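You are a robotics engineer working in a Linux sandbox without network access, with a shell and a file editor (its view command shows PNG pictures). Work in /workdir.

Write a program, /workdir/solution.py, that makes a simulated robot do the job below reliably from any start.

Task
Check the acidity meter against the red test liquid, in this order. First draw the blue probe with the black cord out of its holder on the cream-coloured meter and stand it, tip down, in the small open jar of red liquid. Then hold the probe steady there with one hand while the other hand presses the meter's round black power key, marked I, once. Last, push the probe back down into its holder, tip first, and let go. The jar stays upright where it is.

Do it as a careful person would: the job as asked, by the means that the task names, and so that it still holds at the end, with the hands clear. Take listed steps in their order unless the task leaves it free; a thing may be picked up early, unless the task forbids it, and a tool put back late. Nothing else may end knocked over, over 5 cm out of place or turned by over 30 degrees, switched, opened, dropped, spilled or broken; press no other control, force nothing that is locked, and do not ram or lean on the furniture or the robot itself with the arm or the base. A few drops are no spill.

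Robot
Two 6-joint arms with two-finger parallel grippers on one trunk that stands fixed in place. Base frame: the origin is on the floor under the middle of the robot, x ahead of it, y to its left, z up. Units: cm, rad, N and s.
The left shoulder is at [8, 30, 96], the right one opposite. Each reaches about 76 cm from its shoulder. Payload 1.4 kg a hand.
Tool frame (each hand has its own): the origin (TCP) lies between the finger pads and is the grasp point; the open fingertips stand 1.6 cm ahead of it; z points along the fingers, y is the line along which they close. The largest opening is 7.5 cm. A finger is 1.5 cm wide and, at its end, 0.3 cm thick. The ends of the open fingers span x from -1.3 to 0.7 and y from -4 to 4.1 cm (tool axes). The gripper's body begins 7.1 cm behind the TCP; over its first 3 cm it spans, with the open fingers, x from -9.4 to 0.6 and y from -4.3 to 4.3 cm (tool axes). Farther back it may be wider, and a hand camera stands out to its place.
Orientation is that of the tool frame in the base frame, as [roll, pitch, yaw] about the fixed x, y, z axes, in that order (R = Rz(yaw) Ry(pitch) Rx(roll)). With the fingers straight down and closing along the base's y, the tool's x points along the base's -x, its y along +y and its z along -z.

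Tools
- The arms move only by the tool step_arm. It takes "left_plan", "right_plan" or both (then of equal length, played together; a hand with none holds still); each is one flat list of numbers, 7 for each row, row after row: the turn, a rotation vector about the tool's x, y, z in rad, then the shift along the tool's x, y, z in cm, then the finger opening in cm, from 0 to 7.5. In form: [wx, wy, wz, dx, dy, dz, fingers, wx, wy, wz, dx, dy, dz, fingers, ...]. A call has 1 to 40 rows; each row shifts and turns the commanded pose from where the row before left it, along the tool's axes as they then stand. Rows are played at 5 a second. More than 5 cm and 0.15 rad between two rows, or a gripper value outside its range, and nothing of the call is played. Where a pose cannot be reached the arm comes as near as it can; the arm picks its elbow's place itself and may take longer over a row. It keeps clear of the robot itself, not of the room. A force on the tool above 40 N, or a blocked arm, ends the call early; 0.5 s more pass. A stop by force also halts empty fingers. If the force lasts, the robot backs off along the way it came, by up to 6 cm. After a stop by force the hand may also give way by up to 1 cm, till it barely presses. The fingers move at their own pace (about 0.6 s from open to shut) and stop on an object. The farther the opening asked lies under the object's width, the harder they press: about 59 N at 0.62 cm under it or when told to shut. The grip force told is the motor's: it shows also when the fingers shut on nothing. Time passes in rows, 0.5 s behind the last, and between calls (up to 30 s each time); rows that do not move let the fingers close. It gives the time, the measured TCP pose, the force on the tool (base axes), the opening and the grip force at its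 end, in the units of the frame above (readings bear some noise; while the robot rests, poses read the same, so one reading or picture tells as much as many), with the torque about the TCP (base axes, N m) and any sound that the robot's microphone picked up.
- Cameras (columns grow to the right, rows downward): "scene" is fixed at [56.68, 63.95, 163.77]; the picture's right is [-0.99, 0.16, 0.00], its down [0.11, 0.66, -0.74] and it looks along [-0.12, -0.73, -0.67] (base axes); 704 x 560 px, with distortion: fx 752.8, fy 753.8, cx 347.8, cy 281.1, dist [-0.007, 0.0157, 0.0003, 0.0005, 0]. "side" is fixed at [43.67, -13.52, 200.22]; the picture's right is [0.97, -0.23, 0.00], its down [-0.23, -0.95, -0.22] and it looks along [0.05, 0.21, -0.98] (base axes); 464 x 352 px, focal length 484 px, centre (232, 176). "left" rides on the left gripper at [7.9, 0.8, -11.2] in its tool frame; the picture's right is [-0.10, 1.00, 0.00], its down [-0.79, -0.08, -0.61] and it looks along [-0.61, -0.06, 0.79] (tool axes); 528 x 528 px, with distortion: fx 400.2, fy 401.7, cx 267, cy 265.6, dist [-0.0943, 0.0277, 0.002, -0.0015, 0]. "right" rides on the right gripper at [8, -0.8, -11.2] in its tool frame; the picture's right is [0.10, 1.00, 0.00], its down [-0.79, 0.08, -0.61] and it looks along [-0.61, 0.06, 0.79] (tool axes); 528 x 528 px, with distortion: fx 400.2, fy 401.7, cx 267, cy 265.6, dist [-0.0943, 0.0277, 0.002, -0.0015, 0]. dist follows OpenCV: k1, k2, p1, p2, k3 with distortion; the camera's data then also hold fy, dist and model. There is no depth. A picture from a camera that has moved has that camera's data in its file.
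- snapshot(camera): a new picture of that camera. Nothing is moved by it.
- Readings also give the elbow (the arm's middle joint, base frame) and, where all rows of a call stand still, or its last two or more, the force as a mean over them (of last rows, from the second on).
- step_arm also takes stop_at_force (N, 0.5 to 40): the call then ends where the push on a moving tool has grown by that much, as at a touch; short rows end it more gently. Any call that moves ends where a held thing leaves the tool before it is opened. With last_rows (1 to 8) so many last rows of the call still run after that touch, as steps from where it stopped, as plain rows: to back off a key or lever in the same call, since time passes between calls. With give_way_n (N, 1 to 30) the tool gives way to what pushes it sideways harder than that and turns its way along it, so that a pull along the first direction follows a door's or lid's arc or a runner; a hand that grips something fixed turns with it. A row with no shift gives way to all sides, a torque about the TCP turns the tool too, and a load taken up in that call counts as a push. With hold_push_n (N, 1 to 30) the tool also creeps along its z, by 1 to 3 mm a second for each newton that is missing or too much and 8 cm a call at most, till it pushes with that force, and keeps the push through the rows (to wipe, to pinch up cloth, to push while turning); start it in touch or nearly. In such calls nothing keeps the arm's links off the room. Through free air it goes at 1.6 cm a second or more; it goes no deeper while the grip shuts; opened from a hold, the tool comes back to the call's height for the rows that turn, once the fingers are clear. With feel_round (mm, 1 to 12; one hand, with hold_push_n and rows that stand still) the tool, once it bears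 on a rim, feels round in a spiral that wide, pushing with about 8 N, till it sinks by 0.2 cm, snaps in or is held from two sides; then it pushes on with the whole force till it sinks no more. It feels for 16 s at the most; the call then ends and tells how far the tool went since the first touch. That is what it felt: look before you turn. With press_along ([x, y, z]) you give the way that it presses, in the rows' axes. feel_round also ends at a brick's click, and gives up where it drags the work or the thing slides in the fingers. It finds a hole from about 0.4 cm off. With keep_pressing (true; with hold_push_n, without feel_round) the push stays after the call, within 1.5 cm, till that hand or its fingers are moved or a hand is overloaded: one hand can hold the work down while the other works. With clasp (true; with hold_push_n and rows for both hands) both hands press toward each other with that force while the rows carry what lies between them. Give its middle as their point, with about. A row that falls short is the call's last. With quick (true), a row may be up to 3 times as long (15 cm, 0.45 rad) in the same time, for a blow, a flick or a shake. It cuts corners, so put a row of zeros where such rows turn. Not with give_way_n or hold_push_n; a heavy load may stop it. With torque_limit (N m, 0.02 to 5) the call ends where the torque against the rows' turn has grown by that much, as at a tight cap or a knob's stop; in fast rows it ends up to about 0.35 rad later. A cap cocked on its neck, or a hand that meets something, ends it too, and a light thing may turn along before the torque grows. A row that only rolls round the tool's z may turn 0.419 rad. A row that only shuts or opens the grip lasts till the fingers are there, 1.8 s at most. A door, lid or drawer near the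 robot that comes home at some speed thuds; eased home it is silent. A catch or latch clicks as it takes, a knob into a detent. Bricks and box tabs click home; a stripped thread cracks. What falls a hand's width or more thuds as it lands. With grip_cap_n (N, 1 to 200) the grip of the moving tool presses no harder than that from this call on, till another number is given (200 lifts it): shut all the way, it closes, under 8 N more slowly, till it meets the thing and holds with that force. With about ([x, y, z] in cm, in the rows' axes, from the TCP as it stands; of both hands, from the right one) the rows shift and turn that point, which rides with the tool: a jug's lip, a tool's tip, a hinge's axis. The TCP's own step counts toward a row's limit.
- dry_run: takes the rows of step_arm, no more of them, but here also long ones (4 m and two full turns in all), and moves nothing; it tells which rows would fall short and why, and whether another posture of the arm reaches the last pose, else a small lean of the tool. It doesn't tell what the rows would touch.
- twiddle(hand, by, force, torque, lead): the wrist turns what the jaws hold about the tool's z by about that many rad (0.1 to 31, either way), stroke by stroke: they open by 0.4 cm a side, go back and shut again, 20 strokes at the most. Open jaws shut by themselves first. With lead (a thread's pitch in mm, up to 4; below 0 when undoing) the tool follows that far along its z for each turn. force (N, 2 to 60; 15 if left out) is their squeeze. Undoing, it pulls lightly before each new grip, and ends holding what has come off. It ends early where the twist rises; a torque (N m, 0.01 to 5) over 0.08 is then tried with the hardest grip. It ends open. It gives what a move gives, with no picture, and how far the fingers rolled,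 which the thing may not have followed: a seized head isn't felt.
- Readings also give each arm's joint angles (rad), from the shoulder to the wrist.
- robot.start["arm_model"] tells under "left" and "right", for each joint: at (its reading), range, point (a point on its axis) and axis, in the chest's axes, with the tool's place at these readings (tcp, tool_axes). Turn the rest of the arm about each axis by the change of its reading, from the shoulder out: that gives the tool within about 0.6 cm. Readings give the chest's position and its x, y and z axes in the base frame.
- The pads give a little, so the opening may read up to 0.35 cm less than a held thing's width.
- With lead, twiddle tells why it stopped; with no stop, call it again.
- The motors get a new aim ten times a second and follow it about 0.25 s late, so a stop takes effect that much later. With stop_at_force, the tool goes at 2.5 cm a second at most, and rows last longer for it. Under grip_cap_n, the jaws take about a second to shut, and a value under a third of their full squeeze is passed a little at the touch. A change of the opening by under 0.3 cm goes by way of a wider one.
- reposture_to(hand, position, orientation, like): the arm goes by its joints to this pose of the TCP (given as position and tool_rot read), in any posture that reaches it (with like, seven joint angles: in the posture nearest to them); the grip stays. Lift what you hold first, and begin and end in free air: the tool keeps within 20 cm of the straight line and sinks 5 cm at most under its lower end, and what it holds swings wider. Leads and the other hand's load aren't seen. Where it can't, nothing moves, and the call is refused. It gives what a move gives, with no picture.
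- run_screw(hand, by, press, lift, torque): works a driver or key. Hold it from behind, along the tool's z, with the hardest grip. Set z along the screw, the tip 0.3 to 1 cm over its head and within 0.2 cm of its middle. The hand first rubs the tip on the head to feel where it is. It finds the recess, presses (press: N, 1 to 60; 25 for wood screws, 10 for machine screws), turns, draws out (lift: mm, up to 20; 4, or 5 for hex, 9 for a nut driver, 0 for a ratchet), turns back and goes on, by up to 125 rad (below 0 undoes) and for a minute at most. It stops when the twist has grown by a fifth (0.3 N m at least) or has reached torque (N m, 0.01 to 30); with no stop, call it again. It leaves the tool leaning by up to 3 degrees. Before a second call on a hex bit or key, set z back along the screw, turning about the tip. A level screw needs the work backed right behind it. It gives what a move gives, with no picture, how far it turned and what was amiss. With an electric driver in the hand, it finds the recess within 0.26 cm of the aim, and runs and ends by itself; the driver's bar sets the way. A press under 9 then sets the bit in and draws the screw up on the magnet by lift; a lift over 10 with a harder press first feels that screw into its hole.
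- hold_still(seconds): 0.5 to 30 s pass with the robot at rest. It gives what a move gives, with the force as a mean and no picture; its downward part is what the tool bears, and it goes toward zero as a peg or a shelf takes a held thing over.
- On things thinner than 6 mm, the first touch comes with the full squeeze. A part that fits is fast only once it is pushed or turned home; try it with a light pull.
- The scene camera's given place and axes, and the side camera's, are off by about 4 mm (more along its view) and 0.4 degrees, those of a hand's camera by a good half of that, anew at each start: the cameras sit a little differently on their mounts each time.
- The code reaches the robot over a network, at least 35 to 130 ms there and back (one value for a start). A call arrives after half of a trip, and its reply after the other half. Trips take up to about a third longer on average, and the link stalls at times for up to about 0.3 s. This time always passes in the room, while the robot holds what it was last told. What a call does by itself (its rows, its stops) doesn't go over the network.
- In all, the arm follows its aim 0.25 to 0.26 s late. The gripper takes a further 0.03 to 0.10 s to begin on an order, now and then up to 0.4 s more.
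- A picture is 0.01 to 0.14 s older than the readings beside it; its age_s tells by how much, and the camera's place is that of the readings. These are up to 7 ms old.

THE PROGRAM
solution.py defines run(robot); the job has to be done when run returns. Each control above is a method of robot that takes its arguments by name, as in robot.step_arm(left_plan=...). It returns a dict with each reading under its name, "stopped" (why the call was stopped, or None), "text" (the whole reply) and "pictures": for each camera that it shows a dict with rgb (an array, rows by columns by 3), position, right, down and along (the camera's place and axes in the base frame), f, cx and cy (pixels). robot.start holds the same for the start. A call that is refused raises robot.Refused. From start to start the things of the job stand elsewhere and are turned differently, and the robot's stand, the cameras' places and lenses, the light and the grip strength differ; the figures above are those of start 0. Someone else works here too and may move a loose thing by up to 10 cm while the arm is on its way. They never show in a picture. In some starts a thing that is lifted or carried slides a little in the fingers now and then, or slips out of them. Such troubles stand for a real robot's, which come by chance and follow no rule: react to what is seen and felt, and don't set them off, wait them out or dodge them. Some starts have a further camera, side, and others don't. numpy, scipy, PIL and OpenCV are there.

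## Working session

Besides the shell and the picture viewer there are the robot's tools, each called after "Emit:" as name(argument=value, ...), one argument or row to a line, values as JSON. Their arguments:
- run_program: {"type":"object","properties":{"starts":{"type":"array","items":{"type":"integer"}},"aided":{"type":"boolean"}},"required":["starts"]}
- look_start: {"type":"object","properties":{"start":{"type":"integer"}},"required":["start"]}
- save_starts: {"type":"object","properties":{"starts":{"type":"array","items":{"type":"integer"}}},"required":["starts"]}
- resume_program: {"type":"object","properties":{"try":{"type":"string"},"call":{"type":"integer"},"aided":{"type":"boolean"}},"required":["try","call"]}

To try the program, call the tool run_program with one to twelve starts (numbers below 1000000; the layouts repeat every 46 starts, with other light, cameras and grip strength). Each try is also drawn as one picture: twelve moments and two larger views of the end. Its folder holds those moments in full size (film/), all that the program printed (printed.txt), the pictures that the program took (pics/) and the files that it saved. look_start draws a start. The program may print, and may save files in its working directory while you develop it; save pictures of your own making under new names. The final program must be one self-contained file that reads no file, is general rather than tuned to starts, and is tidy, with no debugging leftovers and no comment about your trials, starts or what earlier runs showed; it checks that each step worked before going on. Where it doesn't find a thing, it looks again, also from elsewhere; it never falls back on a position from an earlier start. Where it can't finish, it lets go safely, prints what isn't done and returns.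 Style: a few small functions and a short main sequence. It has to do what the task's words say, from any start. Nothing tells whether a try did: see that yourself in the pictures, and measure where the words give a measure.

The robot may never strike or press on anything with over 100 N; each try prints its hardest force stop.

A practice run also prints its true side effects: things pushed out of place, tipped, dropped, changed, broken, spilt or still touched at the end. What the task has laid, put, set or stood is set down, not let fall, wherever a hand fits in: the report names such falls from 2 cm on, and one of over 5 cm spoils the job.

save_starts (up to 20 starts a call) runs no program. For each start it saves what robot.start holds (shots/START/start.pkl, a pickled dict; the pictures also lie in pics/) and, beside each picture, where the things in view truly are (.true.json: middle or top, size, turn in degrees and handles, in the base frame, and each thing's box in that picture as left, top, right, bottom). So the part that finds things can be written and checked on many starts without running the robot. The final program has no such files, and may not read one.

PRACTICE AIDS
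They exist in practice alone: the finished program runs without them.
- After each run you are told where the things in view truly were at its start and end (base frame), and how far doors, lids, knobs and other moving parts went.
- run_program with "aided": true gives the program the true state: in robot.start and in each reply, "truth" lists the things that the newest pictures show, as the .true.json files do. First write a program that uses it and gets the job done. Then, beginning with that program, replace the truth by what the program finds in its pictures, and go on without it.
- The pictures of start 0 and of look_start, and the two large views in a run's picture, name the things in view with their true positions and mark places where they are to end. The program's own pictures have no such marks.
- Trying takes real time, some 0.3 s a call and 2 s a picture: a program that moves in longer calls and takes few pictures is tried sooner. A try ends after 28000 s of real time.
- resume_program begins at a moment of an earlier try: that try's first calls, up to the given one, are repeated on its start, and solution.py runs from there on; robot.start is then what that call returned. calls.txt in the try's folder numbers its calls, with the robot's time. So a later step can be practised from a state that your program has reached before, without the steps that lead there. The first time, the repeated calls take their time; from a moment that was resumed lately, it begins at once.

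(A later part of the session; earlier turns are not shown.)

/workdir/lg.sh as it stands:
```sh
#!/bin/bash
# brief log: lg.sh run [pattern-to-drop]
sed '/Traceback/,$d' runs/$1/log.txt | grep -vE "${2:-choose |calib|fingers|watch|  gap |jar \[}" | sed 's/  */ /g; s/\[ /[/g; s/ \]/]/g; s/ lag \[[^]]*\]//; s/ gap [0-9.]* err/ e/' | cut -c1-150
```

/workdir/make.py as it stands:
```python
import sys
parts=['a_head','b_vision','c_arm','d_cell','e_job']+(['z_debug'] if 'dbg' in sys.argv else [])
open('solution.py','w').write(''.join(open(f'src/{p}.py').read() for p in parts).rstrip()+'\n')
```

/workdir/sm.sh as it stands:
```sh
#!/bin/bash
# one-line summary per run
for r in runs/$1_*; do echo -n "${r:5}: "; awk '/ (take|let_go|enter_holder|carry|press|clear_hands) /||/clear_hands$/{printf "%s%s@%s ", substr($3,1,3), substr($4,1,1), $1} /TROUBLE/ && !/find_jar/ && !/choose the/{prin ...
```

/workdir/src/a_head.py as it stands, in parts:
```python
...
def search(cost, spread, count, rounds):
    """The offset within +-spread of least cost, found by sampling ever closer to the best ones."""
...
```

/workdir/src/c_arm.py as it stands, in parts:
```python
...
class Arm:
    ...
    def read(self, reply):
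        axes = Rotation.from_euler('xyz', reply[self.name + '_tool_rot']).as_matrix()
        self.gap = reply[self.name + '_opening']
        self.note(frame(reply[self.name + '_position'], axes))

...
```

```bash
cd /workdir && ./lg.sh 038_start1192 'calib|fingers|  gap |jar \[|steer|ink 0' | awk '$1>=120 && $1<=127' | head -20; grep -h TEXT runs/038_start1170/log.txt runs/038_start1190/log.txt | sed 's/  */ /g' | cut -c1-330;  ./lg.sh 038_start1170 'choose |calib|fingers|  gap |jar \[|steer|ink 0|follow|watch' | awk '$1>=40 && $1<=104'
```

```text
120 235 meter? 0.5 False [0.61]
120 235 probe [-14.75 14.79 7.99] tip [-14.85 14.8 0.49] tilt 0.7 [0.52 0.56 0.] 
120 235 fetch
120 235 choose_carrier
120 235 choose l [-0.01 0.16 -0.4 0.16 1.1] cost 26.4 gap 0.6 spare 0.5
120 235 choose r [0.02 0.05 -0.07 -0.01 -0.17] cost 0.2 gap 4.2 spare 1.5
120 235 hold_in_jar right
120 235 take right
120 235 watch left
120 235 choose l [-0.3 -0.02 1.19 0.01 0.05] cost 0.3 gap 5.8 spare 7.9
121 242 follow l [-25.16 22.82 16.61] [-41. 47. 0.] el 1.35 e [0. -0.09 -0.17]
124 244 meter? 0.5 False [0.08]
124 244 probe [0.85 0.95 8.37] tip [0.9 1.01 0.87] tilt 0.6 [0.12 0.] 
124 244 probe [-15.8 15.74 6.91] tip [-12. 12.47 1.34] tilt 42.0 [0.71 0.4] 
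125 247 TROUBLE choose the right arm has no room there 
125 247 clear_hands
126 252 follow r [-50.21 -32.22 24.99] [-21. 59. -4.] el 1.43 e [-0.14 0.16 -0.02]
127 257 follow l [-49.27 47.92 24.78] [17. 59. -3.] el 1.44 e [-0.16 -0.01 -0.07]
 77 137 TEXT left hand out of reach, approached as far as the arm can: row 1 (row 1: the arm can't take that pose from this posture; short by 0.0 cm and 0.052 rad)
129 206 TEXT heard: click
 72 142 TEXT right hand out of reach, approached as far as the arm can: row 1 (row 1: the arm can't take that pose from this posture; short by 0.0 cm and 0.07 rad)
128 220 TEXT heard: click
 45 87 jar? [-24.6 -1.24] [0. 0.11 0.5 0.61] 
 45 87 probe [-0.32 0.21 16.61] tip [-0.36 0.19 9.11] tilt 0.4 [0.42 0.83 0. 0.] 
 45 87 held [-0.15 0.04 13.72] pitch 5 gap 1.45
 50 90 probe [-0.48 0.28 17.33] tip [-0.41 0.2 9.83] tilt 0.8 [0.4 1. 0. 0.] 
 50 90 held [-0.13 0.09 14.02] pitch 5 gap 1.45
 50 90 stand_in_jar left
 50 90 carry left
 53 111 line_up left
 57 111 probe [-24.88 -0.97 18.28] tip [-25.02 -0.85 10.79] tilt 1.4 [0.38 0.92 0.58 0.31] 
 57 111 held [-0.03 0.12 13.68] pitch 5 gap 1.45
 67 121 probe [-24.47 -1.47 16.96] tip [-24.66 -1.28 9.47] tilt 2.1 [0.4 0.88 0.5 0.12] 
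 67 121 held [-0.06 0.22 13.69] pitch 6 gap 1.45
 67 121 settle_in_jar left
 76 135 probe [-24.07 -1.93 8.07] tip [-24.31 -1.81 0.58] tilt 2.1 [0.4 0.58 0.67 0.21] 
 76 135 held [-0.04 0.3 13.69] pitch 6 gap 1.45
 76 135 let_go left
 77 137 TEXT left hand out of reach, approached as far as the arm can: row 1 (row 1: the arm can't take that pose from this posture; short by 0.0 cm a
 83 144 jar? [-24.61 -1.35] [0. 0.58 0.42 0.56] 
 83 144 probe [-23.59 -2.05 8.05] tip [-24.16 -1.72 0.58] tilt 5.1 [0.38 0.54 0.75 0.56] 
 83 144 hold_in_jar left
 83 144 take left
 87 148 jar? [-24.58 -1.35] [0.5 0.42 0.53] 
 87 148 probe [-23.43 -2.13 8.08] tip [-23.54 -2.3 0.58] tilt 1.6 [0.21 0. 0.79] 
 93 152 jar? [-24.59 -1.35] [0. 0.47 0.47 0.56] 
 93 152 probe [-23.34 -2.05 7.99] tip [-23.48 -2.25 0.49] tilt 1.9 [0.44 0.23 0. 0.75] 
 96 167 settle_in_jar left
```

```bash
cd /workdir && python - <<'E'
import glob,re,numpy as np
np.set_printoptions(precision=2,suppress=True,linewidth=200)
T=[]
for r in sorted(glob.glob('runs/03[2-68]_*')):
    if re.search('start53|1129',r): continue
    L=open(r+'/log.txt').read().split('\n');last=''
    for i,l in enumerate(L):
        w=l.split()
        if len(w)>2 and w[2] in('take','let_go','clear_hands'): last=w[2]
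        m=re.search(r'probe \[(.*?)\] tip \[(.*?)\] tilt (\S+) \[(.*?)\]',l)
        if m and 'held' not in L[i+1]:
            tip=np.array(m[2].split(),float);s=np.array(m[4].split(),float);t=float(m[3])
            if np.hypot(*tip[:2])>5 and s.sum()>.6:
                T.append(t)
                if t>23.5: print(r[5:],w[0],last,tip,t,s)
print(len(T),np.histogram(T,[0,3,6,10,15,18,20,22,24,26,30,90])[0])
E
grep -c TROUBLE runs/03[468]_*/log.txt | awk -F: '{s+=$2}END{print s}'; grep -h TROUBLE runs/03[4-68]_*/log.txt | grep -v find_jar | cut -c10- | sed 's/^ *//' | sort | uniq -c
```

```text
034_start1039 81 take [-35.56  14.98   0.82] 23.8 [0.67 0.  ]
038_start1192 124 take [-12.    12.47   1.34] 42.0 [0.71 0.4 ]
258 [73 33 43 14 16 26 48  4  0  0  1]
136
     20 TROUBLE choose the left arm has no room there 
      1 TROUBLE choose the right arm has no room there 
      2 TROUBLE clear_hands the probe is not to be seen 
      3 TROUBLE take the probe is not to be seen 
```

Emit:
run_program(
  starts=[1196,1197,1202,1204,1206,1208,1209,1213,1215,1217,1218,1220],
)

```text
start 1196: the program ran to its end; ended at 276 s after 138 calls; force stops 0; side effects: none; picture: runs/039_start1196/film.png
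truly, at the start (base frame, cm): meter probe middle [68.5, -2.4, 98.5], turned -90.0 degrees; red buffer jar middle [52.9, 13.9, 93.7], turned -135.0 degrees; meter power key middle [64.5, -7.5, 93.4], slid to -0.0 (shut 0.0, open 0.2); probe holder top [68.5, -2.4, 90.9], turned -90.0 degrees; tube clamp lever middle [37.4, -58.5, 101.0], turned to -0.0 degrees (shut 0.0, open 70.0); pump inlet tube middle [36.5, -57.2, 93.3]; red screw cap middle [42.0, 19.0, 90.7], turned -90.0 degrees; yellow screw cap middle [47.0, 40.0, 97.1], turned -90.0 degrees; tube connector middle [34.7, -57.9, 90.7], turned -52.0 degrees; yellow buffer jar middle [47.0, 40.0, 93.7], turned -90.0 degrees; pump rotor middle [38.7, -64.4, 96.2], turned to 0.0 degrees (shut 0.0, open 360.0); sample jar middle [45.0, 50.0, 93.7], turned -90.0 degrees; peristaltic pump middle [46.4, -62.0, 98.2], turned -73.0 degrees; feed tube middle [32.4, -72.0, 94.7]; green test lead middle [53.6, -46.7, 109.5]; thumb nut middle [59.5, 30.0, 93.3], turned -90.0 degrees
truly, at the end (base frame, cm): meter probe middle [68.2, -2.4, 98.5], turned -90.0 degrees; red buffer jar middle [52.9, 13.9, 93.7], turned -135.0 degrees; meter power key middle [64.5, -7.6, 93.4], slid to -0.0 (shut 0.0, open 0.2); probe holder top [68.4, -2.4, 90.9], turned -89.0 degrees; tube clamp lever middle [37.4, -58.5, 101.0], turned to -0.0 degrees (shut 0.0, open 70.0); pump direction switch middle [41.3, -59.5, 103.9], turned to 0.0 degrees (shut -25.0, open 25.0); yellow screw cap middle [47.0, 40.0, 97.1], turned -90.0 degrees; pump inlet tube middle [36.5, -57.2, 93.3]; green test lead middle [53.6, -46.7, 109.5]; yellow buffer jar middle [47.0, 40.0, 93.7], turned -90.0 degrees; tube connector middle [34.7, -57.9, 90.7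], turned -52.0 degrees; pump track shoe middle [38.4, -64.5, 99.5], slid to -0.0 (shut 0.0, open 0.6); pump rotor middle [38.7, -64.4, 96.2], turned to 0.0 degrees (shut 0.0, open 360.0); flow cell middle [40.1, -69.7, 114.3], turned -90.0 degrees; pump speed knob middle [43.8, -66.6, 104.1], turned to 135.0 degrees (shut 0.0, open 270.0); peristaltic pump middle [46.4, -62.0, 98.2], turned -73.0 degrees
truly, parts that move: meter power key slides from 0 (shut) to 2 (open) mm: -0 at the start, -0 to 0.6 on the way, -0 at the end; tube clamp lever turns from 0 (shut) to 70 (open) degrees: -0 at the start, -0 to -0 on the way, -0 at the end; pump rotor turns from 0 (shut) to 360 (open) degrees: 0 at the start, 0 to 0 on the way, 0 at the end; counter zero key slides from 0 (shut) to 2 (open) mm: -0 at the start, -0 to -0 on the way, -0 at the end; calibration key slides from 0 (shut) to 2 (open) mm: -0 at the start, -0 to -0 on the way, -0 at the end; dial turns from 0 (shut) to 355 (open) degrees: 0 at the start, 0 to 0 on the way, -0 at the end; supply power switch turns from -12 (shut) to 12 (open) degrees: -12 at the start, -12 to -12 on the way, -12 at the end; output key slides from 0 (shut) to 2 (open) mm: -0 at the start, -0 to -0 on the way, -0 at the end
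no side
cleared 138

start 1197: the program ran to its end; ended at 293 s after 159 calls; force stops 0; side effects: none; picture: runs/039_start1197/film.png
truly, at the start (base frame, cm): meter probe middle [68.5, 7.6, 98.5], turned -90.0 degrees; red buffer jar middle [48.7, 22.3, 93.7], turned -170.0 degrees; meter power key middle [64.5, 2.5, 93.4], slid to -0.0 (shut 0.0, open 0.2); probe holder top [68.5, 7.6, 90.9], turned -90.0 degrees; tube clamp lever middle [37.4, -48.5, 101.0], turned to -0.0 degrees (shut 0.0, open 70.0); pump inlet tube middle [36.5, -47.2, 93.3]; tube connector middle [34.7, -47.9, 90.7], turned -52.0 degrees; red screw cap middle [42.0, 29.0, 90.7], turned -90.0 degrees; pump track shoe middle [38.4, -54.5, 99.5], slid to -0.0 (shut 0.0, open 0.6); pump rotor middle [38.7, -54.4, 96.2], turned to 0.0 degrees (shut 0.0, open 360.0); feed tube middle [32.4, -62.0, 94.7]; cell feed line middle [39.4, -61.7, 102.2]; pump speed knob middle [43.8, -56.6, 104.1], turned to 135.0 degrees (shut 0.0, open 270.0); flow cell middle [40.1, -59.7, 114.3], turned -90.0 degrees; peristaltic pump middle [46.4, -52.0, 98.2], turned -73.0 degrees; yellow screw cap middle [47.0, 50.0, 97.1], turned -90.0 degrees
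truly, at the end (base frame, cm): meter probe middle [68.4, 7.9, 98.5], turned -93.0 degrees; red buffer jar middle [48.7, 22.3, 93.7], turned -170.0 degrees; meter power key middle [64.6, 2.7, 93.4], slid to -0.0 (shut 0.0, open 0.2); probe holder top [68.5, 7.8, 90.9], turned -90.0 degrees; tube clamp lever middle [37.4, -48.5, 101.0], turned to -0.0 degrees (shut 0.0, open 70.0); pump direction switch middle [41.3, -49.5, 103.9], turned to 0.0 degrees (shut -25.0, open 25.0); green crocodile clip middle [43.8, -55.4, 118.7], turned -90.0 degrees; pump track shoe middle [38.4, -54.5, 99.5], slid to -0.0 (shut 0.0, open 0.6); pump inlet tube middle [36.5, -47.2, 93.3]; flow cell middle [40.1, -59.7, 114.3], turned -90.0 degrees; tube connector middle [34.7, -47.9, 90.7], turned -52.0 degrees; pump rotor middle [38.7, -54.4, 96.2], turned to 0.0 degrees (shut 0.0, open 360.0); pump speed knob middle [43.8, -56.6, 104.1], turned to 135.0 degrees (shut 0.0, open 270.0); cell feed line middle [39.4, -61.7, 102.2]; green test lead middle [53.6, -36.7, 109.5]; peristaltic pump middle [46.4, -52.0, 98.2], turned -73.0 degrees
truly, parts that move: meter power key slides from 0 (shut) to 2 (open) mm: -0 at the start, -0 to 0.6 on the way, -0 at the end; tube clamp lever turns from 0 (shut) to 70 (open) degrees: -0 at the start, -0 to -0 on the way, -0 at the end; pump track shoe slides from 0 (shut) to 6 (open) mm: -0 at the start, -0 to -0 on the way, -0 at the end; pump rotor turns from 0 (shut) to 360 (open) degrees: 0 at the start, 0 to 0 on the way, 0 at the end; pump speed knob turns from 0 (shut) to 270 (open) degrees: 135 at the start, 135 to 135 on the way, 135 at the end; calibration key slides from 0 (shut) to 2 (open) mm: -0 at the start, -0 to -0 on the way, -0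 at the end; dial turns from 0 (shut) to 355 (open) degrees: 0 at the start, 0 to 0 on the way, -0 at the end; supply power switch turns from -12 (shut) to 12 (open) degrees: -12 at the start, -12 to -12 on the way, -12 at the end
cleared 159

start 1202: the program ran to its end; ended at 262 s after 154 calls; force stops 0; side effects: none; picture: runs/039_start1202/film.png
truly, at the start (base frame, cm): meter probe middle [68.5, -12.4, 98.5], turned -90.0 degrees; red buffer jar middle [49.9, 8.8, 93.7], turned -91.0 degrees; meter power key middle [64.5, -17.5, 93.4], slid to -0.0 (shut 0.0, open 0.2); probe holder top [68.5, -12.4, 90.9], turned -90.0 degrees; yellow screw cap middle [47.0, 30.0, 97.1], turned -90.0 degrees; white screw cap middle [45.0, 40.0, 97.1], turned -90.0 degrees; yellow buffer jar middle [47.0, 30.0, 93.7], turned -90.0 degrees; sample jar middle [45.0, 40.0, 93.7], turned -90.0 degrees; pump inlet tube middle [36.5, -67.2, 93.3]; red screw cap middle [42.0, 9.0, 90.7], turned -90.0 degrees; thumb nut middle [59.5, 20.0, 93.3], turned -90.0 degrees; green test lead middle [53.6, -56.7, 109.5]; bench scale tare button middle [61.1, 37.6, 91.9], slid to -0.0 (shut 0.0, open 0.2); peristaltic pump middle [46.4, -72.0, 98.2], turned -73.0 degrees; thumb nut middle [59.5, 12.0, 93.3], turned -90.0 degrees; salt-crusted titanium electrode middle [62.7, 28.8, 90.0], turned -98.0 degrees
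truly, at the end (base frame, cm): meter probe middle [68.3, -12.2, 98.5], turned -86.0 degrees; red buffer jar middle [49.9, 8.8, 93.7], turned -91.0 degrees; meter power key middle [64.5, -17.5, 93.4], slid to -0.0 (shut 0.0, open 0.2); probe holder top [68.4, -12.3, 90.9], turned -89.0 degrees; white screw cap middle [45.0, 40.0, 97.1], turned -90.0 degrees; sample jar middle [45.0, 40.0, 93.7], turned -90.0 degrees; yellow screw cap middle [47.0, 30.0, 97.1], turned -90.0 degrees; yellow buffer jar middle [47.0, 30.0, 93.7], turned -90.0 degrees; tube clamp lever middle [37.4, -68.5, 101.0], turned to -0.0 degrees (shut 0.0, open 70.0); green test lead middle [53.6, -56.7, 109.5]; pump direction switch middle [41.3, -69.5, 103.9], turned to 0.0 degrees (shut -25.0, open 25.0); pump inlet tube middle [36.5, -67.2, 93.3]; tube connector middle [34.7, -67.9, 90.7], turned -52.0 degrees; counter zero key middle [60.0, -44.2, 98.3], slid to -0.0 (shut 0.0, open 0.2); green banana plug middle [62.7, -40.2, 102.5], turned -90.0 degrees; current knob middle [59.1, -43.0, 93.6], turned to 0.0 degrees (shut 0.0, open 270.0)
truly, parts that move: meter power key slides from 0 (shut) to 2 (open) mm: -0 at the start, -0 to 0.7 on the way, -0 at the end; bench scale tare button slides from 0 (shut) to 2 (open) mm: -0 at the start, -0 to -0 on the way, -0 at the end; counter zero key slides from 0 (shut) to 2 (open) mm: -0 at the start, -0 to -0 on the way, -0 at the end; current knob turns from 0 (shut) to 270 (open) degrees: 0 at the start, 0 to 0 on the way, 0 at the end; output key slides from 0 (shut) to 2 (open) mm: -0 at the start, -0 to -0 on the way, -0 at the end; supply power switch turns from -12 (shut) to 12 (open) degrees: -12 at the start, -12 to -12 on the way, -12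 at the end; calibration key slides from 0 (shut) to 2 (open) mm: -0 at the start, -0 to -0 on the way, -0 at the end; dial turns from 0 (shut) to 355 (open) degrees: 0 at the start, 0 to 0 on the way, 0 at the end
cleared 154

start 1204: the program ran to its end; ended at 296 s after 139 calls; force stops 0; side effects: none; picture: runs/039_start1204/film.png
truly, at the start (base frame, cm): meter probe middle [73.5, 2.6, 98.5], turned -90.0 degrees; red buffer jar middle [43.5, 1.9, 93.7], turned 132.0 degrees; meter power key middle [69.5, -2.5, 93.4], slid to -0.0 (shut 0.0, open 0.2); probe holder top [73.5, 2.6, 90.9], turned -90.0 degrees; red screw cap middle [47.0, 24.0, 90.7], turned -90.0 degrees; yellow buffer jar middle [52.0, 45.0, 93.7], turned -90.0 degrees; yellow screw cap middle [52.0, 45.0, 97.1], turned -90.0 degrees; sample jar middle [50.0, 55.0, 93.7], turned -90.0 degrees; white screw cap middle [50.0, 55.0, 97.1], turned -90.0 degrees; current knob middle [64.1, -28.0, 93.6], turned to 0.0 degrees (shut 0.0, open 270.0); thumb nut middle [64.5, 27.0, 93.3], turned -90.0 degrees; thumb nut middle [64.5, 35.0, 93.3], turned -90.0 degrees; output key middle [65.0, -22.4, 93.6], slid to -0.0 (shut 0.0, open 0.2); counter zero key middle [65.0, -29.2, 98.3], slid to -0.0 (shut 0.0, open 0.2); peristaltic pump middle [51.4, -57.0, 98.2], turned -73.0 degrees; supply power switch middle [64.8, -18.8, 93.5], turned to -12.0 degrees (shut -12.0, open 12.0)
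truly, at the end (base frame, cm): meter probe middle [73.4, 2.7, 98.5], turned -91.0 degrees; red buffer jar middle [43.5, 1.9, 93.7], turned 133.0 degrees; meter power key middle [69.5, -2.4, 93.4], slid to -0.0 (shut 0.0, open 0.2); probe holder top [73.5, 2.7, 90.9], turned -90.0 degrees; tube clamp lever middle [42.4, -53.5, 101.0], turned to -0.0 degrees (shut 0.0, open 70.0); pump direction switch middle [46.3, -54.5, 103.9], turned to 0.0 degrees (shut -25.0, open 25.0); pump inlet tube middle [41.5, -52.2, 93.3]; pump track shoe middle [43.4, -59.5, 99.5], slid to -0.0 (shut 0.0, open 0.6); tube connector middle [39.7, -52.9, 90.7], turned -52.0 degrees; green crocodile clip middle [48.8, -60.4, 118.7], turned -90.0 degrees; flow cell middle [45.1, -64.7, 114.3], turned -90.0 degrees; pump rotor middle [43.7, -59.4, 96.2], turned to 0.0 degrees (shut 0.0, open 360.0); yellow screw cap middle [52.0, 45.0, 97.1], turned -90.0 degrees; white screw cap middle [50.0, 55.0, 97.1], turned -90.0 degrees; green test lead middle [58.6, -41.7, 109.5]; cell feed line middle [44.4, -66.7, 102.2]
truly, parts that move: meter power key slides from 0 (shut) to 2 (open) mm: -0 at the start, -0 to 0.6 on the way, -0 at the end; current knob turns from 0 (shut) to 270 (open) degrees: 0 at the start, 0 to 0 on the way, 0 at the end; output key slides from 0 (shut) to 2 (open) mm: -0 at the start, -0 to -0 on the way, -0 at the end; counter zero key slides from 0 (shut) to 2 (open) mm: -0 at the start, -0 to -0 on the way, -0 at the end; supply power switch turns from -12 (shut) to 12 (open) degrees: -12 at the start, -12 to -12 on the way, -12 at the end; calibration key slides from 0 (shut) to 2 (open) mm: -0 at the start, -0 to -0 on the way, -0 at the end; dial turns from 0 (shut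) to 355 (open) degrees: 0 at the start, 0 to 0 on the way, 0 at the end; tube clamp lever turns from 0 (shut) to 70 (open) degrees: -0 at the start, -0 to -0 on the way, -0 at the end
no side
cleared 139

start 1206: the program ran to its end; ended at 255 s after 164 calls; force stops 0; side effects: none; picture: runs/039_start1206/film.png
truly, at the start (base frame, cm): meter probe middle [68.5, -7.4, 98.5], turned -90.0 degrees; red buffer jar middle [49.8, -0.2, 93.7], turned -122.0 degrees; meter power key middle [64.5, -12.5, 93.4], slid to -0.0 (shut 0.0, open 0.2); probe holder top [68.5, -7.4, 90.9], turned -90.0 degrees; yellow screw cap middle [47.0, 35.0, 97.1], turned -90.0 degrees; yellow buffer jar middle [47.0, 35.0, 93.7], turned -90.0 degrees; white screw cap middle [45.0, 45.0, 97.1], turned -90.0 degrees; tube clamp lever middle [37.4, -63.5, 101.0], turned to -0.0 degrees (shut 0.0, open 70.0); sample jar middle [45.0, 45.0, 93.7], turned -90.0 degrees; pump inlet tube middle [36.5, -62.2, 93.3]; red screw cap middle [42.0, 14.0, 90.7], turned -90.0 degrees; tube connector middle [34.7, -62.9, 90.7], turned -52.0 degrees; thumb nut middle [59.5, 25.0, 93.3], turned -90.0 degrees; green test lead middle [53.6, -51.7, 109.5]; peristaltic pump middle [46.4, -67.0, 98.2], turned -73.0 degrees; thumb nut middle [59.5, 17.0, 93.3], turned -90.0 degrees
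truly, at the end (base frame, cm): meter probe middle [68.3, -7.5, 98.5], turned -76.0 degrees; red buffer jar middle [49.8, -0.2, 93.7], turned -122.0 degrees; meter power key middle [64.5, -12.6, 93.4], slid to -0.0 (shut 0.0, open 0.2); probe holder top [68.4, -7.4, 90.9], turned -89.0 degrees; white screw cap middle [45.0, 45.0, 97.1], turned -90.0 degrees; yellow screw cap middle [47.0, 35.0, 97.1], turned -90.0 degrees; sample jar middle [45.0, 45.0, 93.7], turned -90.0 degrees; tube clamp lever middle [37.4, -63.5, 101.0], turned to -0.0 degrees (shut 0.0, open 70.0); yellow buffer jar middle [47.0, 35.0, 93.7], turned -90.0 degrees; pump direction switch middle [41.3, -64.5, 103.9], turned to 0.0 degrees (shut -25.0, open 25.0); green test lead middle [53.6, -51.7, 109.5]; pump inlet tube middle [36.5, -62.2, 93.3]; tube connector middle [34.7, -62.9, 90.7], turned -52.0 degrees; pump track shoe middle [38.4, -69.5, 99.5], slid to -0.0 (shut 0.0, open 0.6); green crocodile clip middle [43.8, -70.4, 118.7], turned -90.0 degrees; pump rotor middle [38.7, -69.4, 96.2], turned to 0.0 degrees (shut 0.0, open 360.0)
truly, parts that move: meter power key slides from 0 (shut) to 2 (open) mm: -0 at the start, -0 to 0.7 on the way, -0 at the end; tube clamp lever turns from 0 (shut) to 70 (open) degrees: -0 at the start, -0 to -0 on the way, -0 at the end; calibration key slides from 0 (shut) to 2 (open) mm: -0 at the start, -0 to -0 on the way, -0 at the end; dial turns from 0 (shut) to 355 (open) degrees: 0 at the start, 0 to 0 on the way, -0 at the end; supply power switch turns from -12 (shut) to 12 (open) degrees: -12 at the start, -12 to -12 on the way, -12 at the end; output key slides from 0 (shut) to 2 (open) mm: -0 at the start, -0 to -0 on the way, -0 at the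 end; current knob turns from 0 (shut) to 270 (open) degrees: 0 at the start, 0 to 0 on the way, 0 at the end; counter zero key slides from 0 (shut) to 2 (open) mm: -0 at the start, -0 to -0 on the way, -0 at the end
cleared 164

start 1208: the program ran to its end; ended at 265 s after 157 calls; force stops 0; side effects: none; picture: runs/039_start1208/film.png
truly, at the start (base frame, cm): meter probe middle [68.5, -2.4, 98.5], turned -90.0 degrees; red buffer jar middle [48.4, 2.9, 93.7], turned -48.0 degrees; meter power key middle [64.5, -7.5, 93.4], slid to -0.0 (shut 0.0, open 0.2); probe holder top [68.5, -2.4, 90.9], turned -90.0 degrees; tube clamp lever middle [37.4, -58.5, 101.0], turned to -0.0 degrees (shut 0.0, open 70.0); yellow screw cap middle [47.0, 40.0, 97.1], turned -90.0 degrees; tube connector middle [34.7, -57.9, 90.7], turned -52.0 degrees; red screw cap middle [42.0, 19.0, 90.7], turned -90.0 degrees; yellow buffer jar middle [47.0, 40.0, 93.7], turned -90.0 degrees; pump rotor middle [38.7, -64.4, 96.2], turned to 0.0 degrees (shut 0.0, open 360.0); white screw cap middle [45.0, 50.0, 97.1], turned -90.0 degrees; sample jar middle [45.0, 50.0, 93.7], turned -90.0 degrees; feed tube middle [32.4, -72.0, 94.7]; pump speed knob middle [43.8, -66.6, 104.1], turned to 135.0 degrees (shut 0.0, open 270.0); peristaltic pump middle [46.4, -62.0, 98.2], turned -73.0 degrees; green test lead middle [53.6, -46.7, 109.5]
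truly, at the end (base frame, cm): meter probe middle [68.4, -2.2, 98.5], turned -91.0 degrees; red buffer jar middle [48.4, 2.9, 93.7], turned -48.0 degrees; meter power key middle [64.5, -7.5, 93.4], slid to -0.0 (shut 0.0, open 0.2); probe holder top [68.4, -2.3, 90.9], turned -89.0 degrees; tube clamp lever middle [37.4, -58.5, 101.0], turned to -0.0 degrees (shut 0.0, open 70.0); pump direction switch middle [41.3, -59.5, 103.9], turned to 0.0 degrees (shut -25.0, open 25.0); white screw cap middle [45.0, 50.0, 97.1], turned -90.0 degrees; yellow screw cap middle [47.0, 40.0, 97.1], turned -90.0 degrees; pump inlet tube middle [36.5, -57.2, 93.3]; green test lead middle [53.6, -46.7, 109.5]; tube connector middle [34.7, -57.9, 90.7], turned -52.0 degrees; sample jar middle [45.0, 50.0, 93.7], turned -90.0 degrees; yellow buffer jar middle [47.0, 40.0, 93.7], turned -90.0 degrees; green crocodile clip middle [43.8, -65.4, 118.7], turned -90.0 degrees; pump track shoe middle [38.4, -64.5, 99.5], slid to -0.0 (shut 0.0, open 0.6); pump rotor middle [38.7, -64.4, 96.2], turned to 0.0 degrees (shut 0.0, open 360.0)
truly, parts that move: meter power key slides from 0 (shut) to 2 (open) mm: -0 at the start, -0 to 0.7 on the way, -0 at the end; tube clamp lever turns from 0 (shut) to 70 (open) degrees: -0 at the start, -0 to -0 on the way, -0 at the end; pump rotor turns from 0 (shut) to 360 (open) degrees: 0 at the start, 0 to 0 on the way, 0 at the end; pump speed knob turns from 0 (shut) to 270 (open) degrees: 135 at the start, 135 to 135 on the way, 135 at the end; calibration key slides from 0 (shut) to 2 (open) mm: -0 at the start, -0 to -0 on the way, -0 at the end; dial turns from 0 (shut) to 355 (open) degrees: 0 at the start, 0 to 0 on the way, 0 at the end; supply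 power switch turns from -12 (shut) to 12 (open) degrees: -12 at the start, -12 to -12 on the way, -12 at the end; output key slides from 0 (shut) to 2 (open) mm: -0 at the start, -0 to -0 on the way, -0 at the end
cleared 157

start 1209: the program ran to its end; ended at 296 s after 148 calls; force stops 0; side effects: none; picture: runs/039_start1209/film.png
truly, at the start (base frame, cm): meter probe middle [68.5, 7.6, 98.5], turned -90.0 degrees; red buffer jar middle [37.4, 21.4, 93.7], turned -136.0 degrees; meter power key middle [64.5, 2.5, 93.4], slid to -0.0 (shut 0.0, open 0.2); probe holder top [68.5, 7.6, 90.9], turned -90.0 degrees; pump inlet tube middle [36.5, -47.2, 93.3]; red screw cap middle [42.0, 29.0, 90.7], turned -90.0 degrees; tube connector middle [34.7, -47.9, 90.7], turned -52.0 degrees; pump track shoe middle [38.4, -54.5, 99.5], slid to -0.0 (shut 0.0, open 0.6); pump rotor middle [38.7, -54.4, 96.2], turned to 0.0 degrees (shut 0.0, open 360.0); feed tube middle [32.4, -62.0, 94.7]; peristaltic pump middle [46.4, -52.0, 98.2], turned -73.0 degrees; yellow screw cap middle [47.0, 50.0, 97.1], turned -90.0 degrees; yellow buffer jar middle [47.0, 50.0, 93.7], turned -90.0 degrees; thumb nut middle [59.5, 32.0, 93.3], turned -90.0 degrees; green test lead middle [53.6, -36.7, 109.5]; thumb nut middle [59.5, 40.0, 93.3], turned -90.0 degrees
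truly, at the end (base frame, cm): meter probe middle [68.5, 7.5, 98.5], turned -88.0 degrees; red buffer jar middle [37.5, 21.4, 93.7], turned -136.0 degrees; meter power key middle [64.5, 2.6, 93.4], slid to -0.0 (shut 0.0, open 0.2); probe holder top [68.5, 7.7, 90.9], turned -90.0 degrees; tube clamp lever middle [37.4, -48.5, 101.0], turned to -0.0 degrees (shut 0.0, open 70.0); pump direction switch middle [41.3, -49.5, 103.9], turned to 0.0 degrees (shut -25.0, open 25.0); green crocodile clip middle [43.8, -55.4, 118.7], turned -90.0 degrees; pump track shoe middle [38.4, -54.5, 99.5], slid to -0.0 (shut 0.0, open 0.6); pump inlet tube middle [36.5, -47.2, 93.3]; flow cell middle [40.1, -59.7, 114.3], turned -90.0 degrees; tube connector middle [34.7, -47.9, 90.7], turned -52.0 degrees; pump rotor middle [38.7, -54.4, 96.2], turned to 0.0 degrees (shut 0.0, open 360.0); pump speed knob middle [43.8, -56.6, 104.1], turned to 135.0 degrees (shut 0.0, open 270.0); cell feed line middle [39.4, -61.7, 102.2]; green test lead middle [53.6, -36.7, 109.5]; yellow screw cap middle [47.0, 50.0, 97.1], turned -90.0 degrees
truly, parts that move: meter power key slides from 0 (shut) to 2 (open) mm: -0 at the start, -0 to 0.7 on the way, -0 at the end; pump track shoe slides from 0 (shut) to 6 (open) mm: -0 at the start, -0 to -0 on the way, -0 at the end; pump rotor turns from 0 (shut) to 360 (open) degrees: 0 at the start, 0 to 0 on the way, 0 at the end; calibration key slides from 0 (shut) to 2 (open) mm: -0 at the start, -0 to -0 on the way, -0 at the end; dial turns from 0 (shut) to 355 (open) degrees: 0 at the start, 0 to 0 on the way, -0 at the end; supply power switch turns from -12 (shut) to 12 (open) degrees: -12 at the start, -12 to -12 on the way, -12 at the end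; output key slides from 0 (shut) to 2 (open) mm: -0 at the start, -0 to -0 on the way, -0 at the end; current knob turns from 0 (shut) to 270 (open) degrees: 0 at the start, 0 to 0 on the way, 0 at the end
no side
cleared 148

start 1213: the program ran to its end; ended at 319 s after 188 calls; force stops 0; side effects: none; picture: runs/039_start1213/film.png
truly, at the start (base frame, cm): meter probe middle [73.5, -2.4, 98.5], turned -90.0 degrees; red buffer jar middle [54.4, 3.5, 93.7], turned -124.0 degrees; meter power key middle [69.5, -7.5, 93.4], slid to -0.0 (shut 0.0, open 0.2); probe holder top [73.5, -2.4, 90.9], turned -90.0 degrees; red screw cap middle [47.0, 19.0, 90.7], turned -90.0 degrees; yellow buffer jar middle [52.0, 40.0, 93.7], turned -90.0 degrees; yellow screw cap middle [52.0, 40.0, 97.1], turned -90.0 degrees; sample jar middle [50.0, 50.0, 93.7], turned -90.0 degrees; white screw cap middle [50.0, 50.0, 97.1], turned -90.0 degrees; pump inlet tube middle [41.5, -57.2, 93.3]; tube clamp lever middle [42.4, -58.5, 101.0], turned to -0.0 degrees (shut 0.0, open 70.0); current knob middle [64.1, -33.0, 93.6], turned to 0.0 degrees (shut 0.0, open 270.0); thumb nut middle [64.5, 30.0, 93.3], turned -90.0 degrees; output key middle [65.0, -27.4, 93.6], slid to -0.0 (shut 0.0, open 0.2); supply power switch middle [64.8, -23.8, 93.5], turned to -12.0 degrees (shut -12.0, open 12.0); thumb nut middle [64.5, 22.0, 93.3], turned -90.0 degrees
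truly, at the end (base frame, cm): meter probe middle [73.3, -2.3, 98.5], turned -93.0 degrees; red buffer jar middle [54.5, 3.4, 93.7], turned -123.0 degrees; meter power key middle [69.5, -7.5, 93.4], slid to -0.0 (shut 0.0, open 0.2); probe holder top [73.4, -2.3, 90.9], turned -89.0 degrees; tube clamp lever middle [42.4, -58.5, 101.0], turned to -0.0 degrees (shut 0.0, open 70.0); pump direction switch middle [46.3, -59.5, 103.9], turned to 0.0 degrees (shut -25.0, open 25.0); pump inlet tube middle [41.5, -57.2, 93.3]; yellow screw cap middle [52.0, 40.0, 97.1], turned -90.0 degrees; white screw cap middle [50.0, 50.0, 97.1], turned -90.0 degrees; tube connector middle [39.7, -57.9, 90.7], turned -52.0 degrees; pump track shoe middle [43.4, -64.5, 99.5], slid to -0.0 (shut 0.0, open 0.6); yellow buffer jar middle [52.0, 40.0, 93.7], turned -90.0 degrees; sample jar middle [50.0, 50.0, 93.7], turned -90.0 degrees; green test lead middle [58.6, -46.7, 109.5]; pump rotor middle [43.7, -64.4, 96.2], turned to 0.0 degrees (shut 0.0, open 360.0); flow cell middle [45.1, -69.7, 114.3], turned -90.0 degrees
truly, parts that move: meter power key slides from 0 (shut) to 2 (open) mm: -0 at the start, -0 to 0.8 on the way, -0 at the end; tube clamp lever turns from 0 (shut) to 70 (open) degrees: -0 at the start, -0 to -0 on the way, -0 at the end; current knob turns from 0 (shut) to 270 (open) degrees: 0 at the start, 0 to 0 on the way, 0 at the end; output key slides from 0 (shut) to 2 (open) mm: -0 at the start, -0 to -0 on the way, -0 at the end; supply power switch turns from -12 (shut) to 12 (open) degrees: -12 at the start, -12 to -12 on the way, -12 at the end; counter zero key slides from 0 (shut) to 2 (open) mm: -0 at the start, -0 to -0 on the way, -0 at the end;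 pump direction switch turns from -25 (shut) to 25 (open) degrees: 0 at the start, 0 to 0 on the way, 0 at the end; pump speed knob turns from 0 (shut) to 270 (open) degrees: 135 at the start, 135 to 135 on the way, 135 at the end
cleared 188

start 1215: the program ran to its end; ended at 271 s after 157 calls; force stops 0; side effects: none; picture: runs/039_start1215/film.png
truly, at the start (base frame, cm): meter probe middle [68.5, 7.6, 98.5], turned -90.0 degrees; red buffer jar middle [54.7, 15.1, 93.7], turned 174.0 degrees; meter power key middle [64.5, 2.5, 93.4], slid to -0.0 (shut 0.0, open 0.2); probe holder top [68.5, 7.6, 90.9], turned -90.0 degrees; tube clamp lever middle [37.4, -48.5, 101.0], turned to -0.0 degrees (shut 0.0, open 70.0); pump inlet tube middle [36.5, -47.2, 93.3]; red screw cap middle [42.0, 29.0, 90.7], turned -90.0 degrees; tube connector middle [34.7, -47.9, 90.7], turned -52.0 degrees; pump track shoe middle [38.4, -54.5, 99.5], slid to -0.0 (shut 0.0, open 0.6); pump rotor middle [38.7, -54.4, 96.2], turned to 0.0 degrees (shut 0.0, open 360.0); feed tube middle [32.4, -62.0, 94.7]; cell feed line middle [39.4, -61.7, 102.2]; flow cell middle [40.1, -59.7, 114.3], turned -90.0 degrees; peristaltic pump middle [46.4, -52.0, 98.2], turned -73.0 degrees; yellow screw cap middle [47.0, 50.0, 97.1], turned -90.0 degrees; yellow buffer jar middle [47.0, 50.0, 93.7], turned -90.0 degrees
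truly, at the end (base frame, cm): meter probe middle [68.3, 7.7, 98.5], turned -89.0 degrees; red buffer jar middle [54.7, 15.1, 93.7], turned 174.0 degrees; meter power key middle [64.5, 2.6, 93.4], slid to -0.0 (shut 0.0, open 0.2); probe holder top [68.5, 7.7, 90.9], turned -90.0 degrees; tube clamp lever middle [37.4, -48.5, 101.0], turned to -0.0 degrees (shut 0.0, open 70.0); pump direction switch middle [41.3, -49.5, 103.9], turned to 0.0 degrees (shut -25.0, open 25.0); green crocodile clip middle [43.8, -55.4, 118.7], turned -90.0 degrees; pump track shoe middle [38.4, -54.5, 99.5], slid to -0.0 (shut 0.0, open 0.6); pump inlet tube middle [36.5, -47.2, 93.3]; flow cell middle [40.1, -59.7, 114.3], turned -90.0 degrees; tube connector middle [34.7, -47.9, 90.7], turned -52.0 degrees; pump rotor middle [38.7, -54.4, 96.2], turned to 0.0 degrees (shut 0.0, open 360.0); pump speed knob middle [43.8, -56.6, 104.1], turned to 135.0 degrees (shut 0.0, open 270.0); cell feed line middle [39.4, -61.7, 102.2]; tube connector middle [35.7, -67.7, 106.9], turned 160.0 degrees; feed tube middle [32.4, -62.0, 94.7]
truly, parts that move: meter power key slides from 0 (shut) to 2 (open) mm: -0 at the start, -0 to 0.7 on the way, -0 at the end; tube clamp lever turns from 0 (shut) to 70 (open) degrees: -0 at the start, -0 to -0 on the way, -0 at the end; pump track shoe slides from 0 (shut) to 6 (open) mm: -0 at the start, -0 to -0 on the way, -0 at the end; pump rotor turns from 0 (shut) to 360 (open) degrees: 0 at the start, 0 to 0 on the way, 0 at the end; calibration key slides from 0 (shut) to 2 (open) mm: -0 at the start, -0 to -0 on the way, -0 at the end; supply power switch turns from -12 (shut) to 12 (open) degrees: -12 at the start, -12 to -12 on the way, -12 at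 the end; output key slides from 0 (shut) to 2 (open) mm: -0 at the start, -0 to -0 on the way, -0 at the end; current knob turns from 0 (shut) to 270 (open) degrees: 0 at the start, 0 to 0 on the way, 0 at the end
cleared 157

start 1217: the program ran to its end; ended at 272 s after 162 calls; force stops 0; side effects: none; picture: runs/039_start1217/film.png
truly, at the start (base frame, cm): meter probe middle [68.5, -2.4, 98.5], turned -90.0 degrees; red buffer jar middle [54.0, 6.4, 93.7], turned 45.0 degrees; meter power key middle [64.5, -7.5, 93.4], slid to -0.0 (shut 0.0, open 0.2); probe holder top [68.5, -2.4, 90.9], turned -90.0 degrees; tube clamp lever middle [37.4, -58.5, 101.0], turned to -0.0 degrees (shut 0.0, open 70.0); red screw cap middle [42.0, 19.0, 90.7], turned -90.0 degrees; yellow screw cap middle [47.0, 40.0, 97.1], turned -90.0 degrees; tube connector middle [34.7, -57.9, 90.7], turned -52.0 degrees; yellow buffer jar middle [47.0, 40.0, 93.7], turned -90.0 degrees; pump rotor middle [38.7, -64.4, 96.2], turned to 0.0 degrees (shut 0.0, open 360.0); white screw cap middle [45.0, 50.0, 97.1], turned -90.0 degrees; sample jar middle [45.0, 50.0, 93.7], turned -90.0 degrees; pump speed knob middle [43.8, -66.6, 104.1], turned to 135.0 degrees (shut 0.0, open 270.0); feed tube middle [32.4, -72.0, 94.7]; peristaltic pump middle [46.4, -62.0, 98.2], turned -73.0 degrees; green test lead middle [53.6, -46.7, 109.5]
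truly, at the end (base frame, cm): meter probe middle [68.4, -2.1, 98.5], turned -84.0 degrees; red buffer jar middle [54.0, 6.4, 93.7], turned 45.0 degrees; meter power key middle [64.6, -7.5, 93.4], slid to -0.0 (shut 0.0, open 0.2); probe holder top [68.5, -2.4, 90.9], turned -90.0 degrees; tube clamp lever middle [37.4, -58.5, 101.0], turned to -0.0 degrees (shut 0.0, open 70.0); pump direction switch middle [41.3, -59.5, 103.9], turned to 0.0 degrees (shut -25.0, open 25.0); yellow screw cap middle [47.0, 40.0, 97.1], turned -90.0 degrees; white screw cap middle [45.0, 50.0, 97.1], turned -90.0 degrees; pump inlet tube middle [36.5, -57.2, 93.3]; green test lead middle [53.6, -46.7, 109.5]; yellow buffer jar middle [47.0, 40.0, 93.7], turned -90.0 degrees; tube connector middle [34.7, -57.9, 90.7], turned -52.0 degrees; sample jar middle [45.0, 50.0, 93.7], turned -90.0 degrees; pump track shoe middle [38.4, -64.5, 99.5], slid to -0.0 (shut 0.0, open 0.6); pump rotor middle [38.7, -64.4, 96.2], turned to 0.0 degrees (shut 0.0, open 360.0); flow cell middle [40.1, -69.7, 114.3], turned -90.0 degrees
truly, parts that move: meter power key slides from 0 (shut) to 2 (open) mm: -0 at the start, -0 to 0.7 on the way, -0 at the end; tube clamp lever turns from 0 (shut) to 70 (open) degrees: -0 at the start, -0 to -0 on the way, -0 at the end; pump rotor turns from 0 (shut) to 360 (open) degrees: 0 at the start, 0 to 0 on the way, 0 at the end; pump speed knob turns from 0 (shut) to 270 (open) degrees: 135 at the start, 135 to 135 on the way, 135 at the end; calibration key slides from 0 (shut) to 2 (open) mm: -0 at the start, -0 to -0 on the way, -0 at the end; dial turns from 0 (shut) to 355 (open) degrees: 0 at the start, 0 to 0 on the way, -0 at the end; supply power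 switch turns from -12 (shut) to 12 (open) degrees: -12 at the start, -12 to -12 on the way, -12 at the end; output key slides from 0 (shut) to 2 (open) mm: -0 at the start, -0 to -0 on the way, -0 at the end
cleared 162

start 1218: the program ran to its end; ended at 313 s after 163 calls; force stops 0; side effects: none; picture: runs/039_start1218/film.png
truly, at the start (base frame, cm): meter probe middle [73.5, -2.4, 98.5], turned -90.0 degrees; red buffer jar middle [44.3, 5.5, 93.7], turned 125.0 degrees; meter power key middle [69.5, -7.5, 93.4], slid to -0.0 (shut 0.0, open 0.2); probe holder top [73.5, -2.4, 90.9], turned -90.0 degrees; red screw cap middle [47.0, 19.0, 90.7], turned -90.0 degrees; yellow buffer jar middle [52.0, 40.0, 93.7], turned -90.0 degrees; yellow screw cap middle [52.0, 40.0, 97.1], turned -90.0 degrees; sample jar middle [50.0, 50.0, 93.7], turned -90.0 degrees; white screw cap middle [50.0, 50.0, 97.1], turned -90.0 degrees; tube clamp lever middle [42.4, -58.5, 101.0], turned to -0.0 degrees (shut 0.0, open 70.0); current knob middle [64.1, -33.0, 93.6], turned to 0.0 degrees (shut 0.0, open 270.0); thumb nut middle [64.5, 30.0, 93.3], turned -90.0 degrees; output key middle [65.0, -27.4, 93.6], slid to -0.0 (shut 0.0, open 0.2); supply power switch middle [64.8, -23.8, 93.5], turned to -12.0 degrees (shut -12.0, open 12.0); thumb nut middle [64.5, 22.0, 93.3], turned -90.0 degrees; counter zero key middle [65.0, -34.2, 98.3], slid to -0.0 (shut 0.0, open 0.2)
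truly, at the end (base frame, cm): meter probe middle [73.6, -2.2, 98.5], turned -89.0 degrees; red buffer jar middle [44.3, 5.5, 93.7], turned 125.0 degrees; meter power key middle [69.5, -7.5, 93.4], slid to -0.0 (shut 0.0, open 0.2); probe holder top [73.5, -2.3, 90.9], turned -90.0 degrees; tube clamp lever middle [42.4, -58.5, 101.0], turned to -0.0 degrees (shut 0.0, open 70.0); pump inlet tube middle [41.5, -57.2, 93.3]; white screw cap middle [50.0, 50.0, 97.1], turned -90.0 degrees; yellow screw cap middle [52.0, 40.0, 97.1], turned -90.0 degrees; tube connector middle [39.7, -57.9, 90.7], turned -52.0 degrees; pump track shoe middle [43.4, -64.5, 99.5], slid to -0.0 (shut 0.0, open 0.6); sample jar middle [50.0, 50.0, 93.7], turned -90.0 degrees; yellow buffer jar middle [52.0, 40.0, 93.7], turned -90.0 degrees; green test lead middle [58.6, -46.7, 109.5]; pump rotor middle [43.7, -64.4, 96.2], turned to 0.0 degrees (shut 0.0, open 360.0); flow cell middle [45.1, -69.7, 114.3], turned -90.0 degrees; pump speed knob middle [48.8, -66.6, 104.1], turned to 135.0 degrees (shut 0.0, open 270.0)
truly, parts that move: meter power key slides from 0 (shut) to 2 (open) mm: -0 at the start, -0 to 0.6 on the way, -0 at the end; tube clamp lever turns from 0 (shut) to 70 (open) degrees: -0 at the start, -0 to -0 on the way, -0 at the end; current knob turns from 0 (shut) to 270 (open) degrees: 0 at the start, 0 to 0 on the way, 0 at the end; output key slides from 0 (shut) to 2 (open) mm: -0 at the start, -0 to -0 on the way, -0 at the end; supply power switch turns from -12 (shut) to 12 (open) degrees: -12 at the start, -12 to -12 on the way, -12 at the end; counter zero key slides from 0 (shut) to 2 (open) mm: -0 at the start, -0 to -0 on the way, -0 at the end; pump speed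 knob turns from 0 (shut) to 270 (open) degrees: 135 at the start, 135 to 135 on the way, 135 at the end; calibration key slides from 0 (shut) to 2 (open) mm: -0 at the start, -0 to -0 on the way, -0 at the end
no side
cleared 163

start 1220: the program ran to its end; ended at 285 s after 167 calls; force stops 0; side effects: none; picture: runs/039_start1220/film.png
truly, at the start (base frame, cm): meter probe middle [68.5, 7.6, 98.5], turned -90.0 degrees; red buffer jar middle [38.7, 14.9, 93.7], turned -79.0 degrees; meter power key middle [64.5, 2.5, 93.4], slid to -0.0 (shut 0.0, open 0.2); probe holder top [68.5, 7.6, 90.9], turned -90.0 degrees; tube clamp lever middle [37.4, -48.5, 101.0], turned to -0.0 degrees (shut 0.0, open 70.0); pump inlet tube middle [36.5, -47.2, 93.3]; red screw cap middle [42.0, 29.0, 90.7], turned -90.0 degrees; tube connector middle [34.7, -47.9, 90.7], turned -52.0 degrees; pump track shoe middle [38.4, -54.5, 99.5], slid to -0.0 (shut 0.0, open 0.6); pump direction switch middle [41.3, -49.5, 103.9], turned to 0.0 degrees (shut -25.0, open 25.0); pump rotor middle [38.7, -54.4, 96.2], turned to 0.0 degrees (shut 0.0, open 360.0); feed tube middle [32.4, -62.0, 94.7]; flow cell middle [40.1, -59.7, 114.3], turned -90.0 degrees; peristaltic pump middle [46.4, -52.0, 98.2], turned -73.0 degrees; yellow buffer jar middle [47.0, 50.0, 93.7], turned -90.0 degrees; thumb nut middle [59.5, 32.0, 93.3], turned -90.0 degrees
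truly, at the end (base frame, cm): meter probe middle [68.3, 7.8, 98.5], turned -87.0 degrees; red buffer jar middle [38.7, 14.9, 93.7], turned -79.0 degrees; meter power key middle [64.5, 2.6, 93.4], slid to -0.0 (shut 0.0, open 0.2); probe holder top [68.5, 7.7, 90.9], turned -90.0 degrees; tube clamp lever middle [37.4, -48.5, 101.0], turned to -0.0 degrees (shut 0.0, open 70.0); pump direction switch middle [41.3, -49.5, 103.9], turned to 0.0 degrees (shut -25.0, open 25.0); green crocodile clip middle [43.8, -55.4, 118.7], turned -90.0 degrees; pump track shoe middle [38.4, -54.5, 99.5], slid to -0.0 (shut 0.0, open 0.6); flow cell middle [40.1, -59.7, 114.3], turned -90.0 degrees; pump inlet tube middle [36.5, -47.2, 93.3]; pump rotor middle [38.7, -54.4, 96.2], turned to 0.0 degrees (shut 0.0, open 360.0); tube connector middle [34.7, -47.9, 90.7], turned -52.0 degrees; pump speed knob middle [43.8, -56.6, 104.1], turned to 135.0 degrees (shut 0.0, open 270.0); cell feed line middle [39.4, -61.7, 102.2]; yellow screw cap middle [47.0, 50.0, 97.1], turned -90.0 degrees; green test lead middle [53.6, -36.7, 109.5]
truly, parts that move: meter power key slides from 0 (shut) to 2 (open) mm: -0 at the start, -0 to 0.7 on the way, -0 at the end; tube clamp lever turns from 0 (shut) to 70 (open) degrees: -0 at the start, -0 to -0 on the way, -0 at the end; pump track shoe slides from 0 (shut) to 6 (open) mm: -0 at the start, -0 to -0 on the way, -0 at the end; pump direction switch turns from -25 (shut) to 25 (open) degrees: 0 at the start, 0 to 0 on the way, 0 at the end; pump rotor turns from 0 (shut) to 360 (open) degrees: 0 at the start, 0 to 0 on the way, 0 at the end; calibration key slides from 0 (shut) to 2 (open) mm: -0 at the start, -0 to -0 on the way, -0 at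 the end; dial turns from 0 (shut) to 355 (open) degrees: 0 at the start, 0 to 0 on the way, 0 at the end; supply power switch turns from -12 (shut) to 12 (open) degrees: -12 at the start, -12 to -12 on the way, -12 at the end
cleared 167
```

```bash
cd /workdir; ./sm.sh 039 | cut -c1-200; python make.py && awk 'length>120{print FILENAME": "FNR}' solution.py; wc -l solution.py; python -m pyflakes solution.py 2>&1 | head; python - <<'E'
import ast,re,collections
s=open('/workdir/solution.py').read();t=ast.parse(s)
use=collections.Counter(re.findall(r'[A-Za-z_]\w*',s))
print([k for k,v in use.items() if v==1 and (any(isinstance(n,(ast.FunctionDef,ast.ClassDef)) and n.name==k for n in ast.walk(t)) or any(isinstance(n,ast.Name) and n.id==k and isinstance(n.ctx,ast.Store) for n in ast.walk(t)) or any(isinstance(n,ast.arg) and n.arg==k for n in ast.walk(t)))])
print(sorted([(n.end_lineno-n.lineno+1,n.name) for n in ast.walk(t) if isinstance(n,ast.FunctionDef)])[-10:])
E
cp solution.py bak/tidy14.py
```

```text
039_start1196: takl@18 carl@35 prer@60 carl@99 entl@102 letl@130 cle@135 elbow 0 meter [-0.08-0.07-0.]0.4
039_start1197: takl@24 carl@45 prer@73 carl@114 entl@117 letl@149 cle@155 elbow 0 meter [0.020.15-0.]
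039_start1202: takl@24 carl@44 prer@70 carl@109 entl@113 letl@143 cle@149 elbow 0 meter [-0.110.090.]0.7
039_start1204: takl@18 carl@34 prer@59 carl@96 entl@100 letl@131 cle@136 elbow 0 meter [0.030.09-0.]
039_start1206: takl@24 carl@44 prer@78 carl@120 entl@124 letl@153 cle@159 elbow 0 meter [-0.14-0.020.]0.8
039_start1208: takl@24 carl@45 prer@73 carl@110 entl@113 letl@147 cle@153 elbow 0 meter [-0.020.06-0.]-0.4
039_start1209: takl@18 carl@36 prer@62 carl@102 entl@106 letl@140 cle@145 elbow 0 meter 
039_start1213: takl@24 carl@48 letl@71 takl@77 prer@104 carl@144 entl@147 letl@178 cle@184 elbow 0 meter [-0.10.060.]0.4
039_start1215: takl@24 carl@44 prer@72 carl@110 entl@113 letl@147 cle@153 elbow 0 meter [0.060.070.]-0.2
039_start1217: takl@24 carl@47 prer@75 carl@115 entl@118 letl@151 cle@157 elbow 0 meter 
039_start1218: takl@18 carl@39 letl@61 takl@66 prer@88 carl@125 entl@129 letl@154 cle@159 elbow 0 meter [0.0.08-0.]
039_start1220: takl@24 carl@45 prer@74 carl@114 entl@118 letl@157 cle@163 elbow 0 meter [0.050.06-0.]
1135 solution.py
python3.13: No module named pyflakes
['run']
[(16, 'approach'), (16, 'look'), (17, 'clear_hands'), (17, 'misses'), (18, 'clearance'), (19, 'line_up'), (19, 'press'), (19, 'travel'), (21, 'send'), (29, 'watch')]
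```

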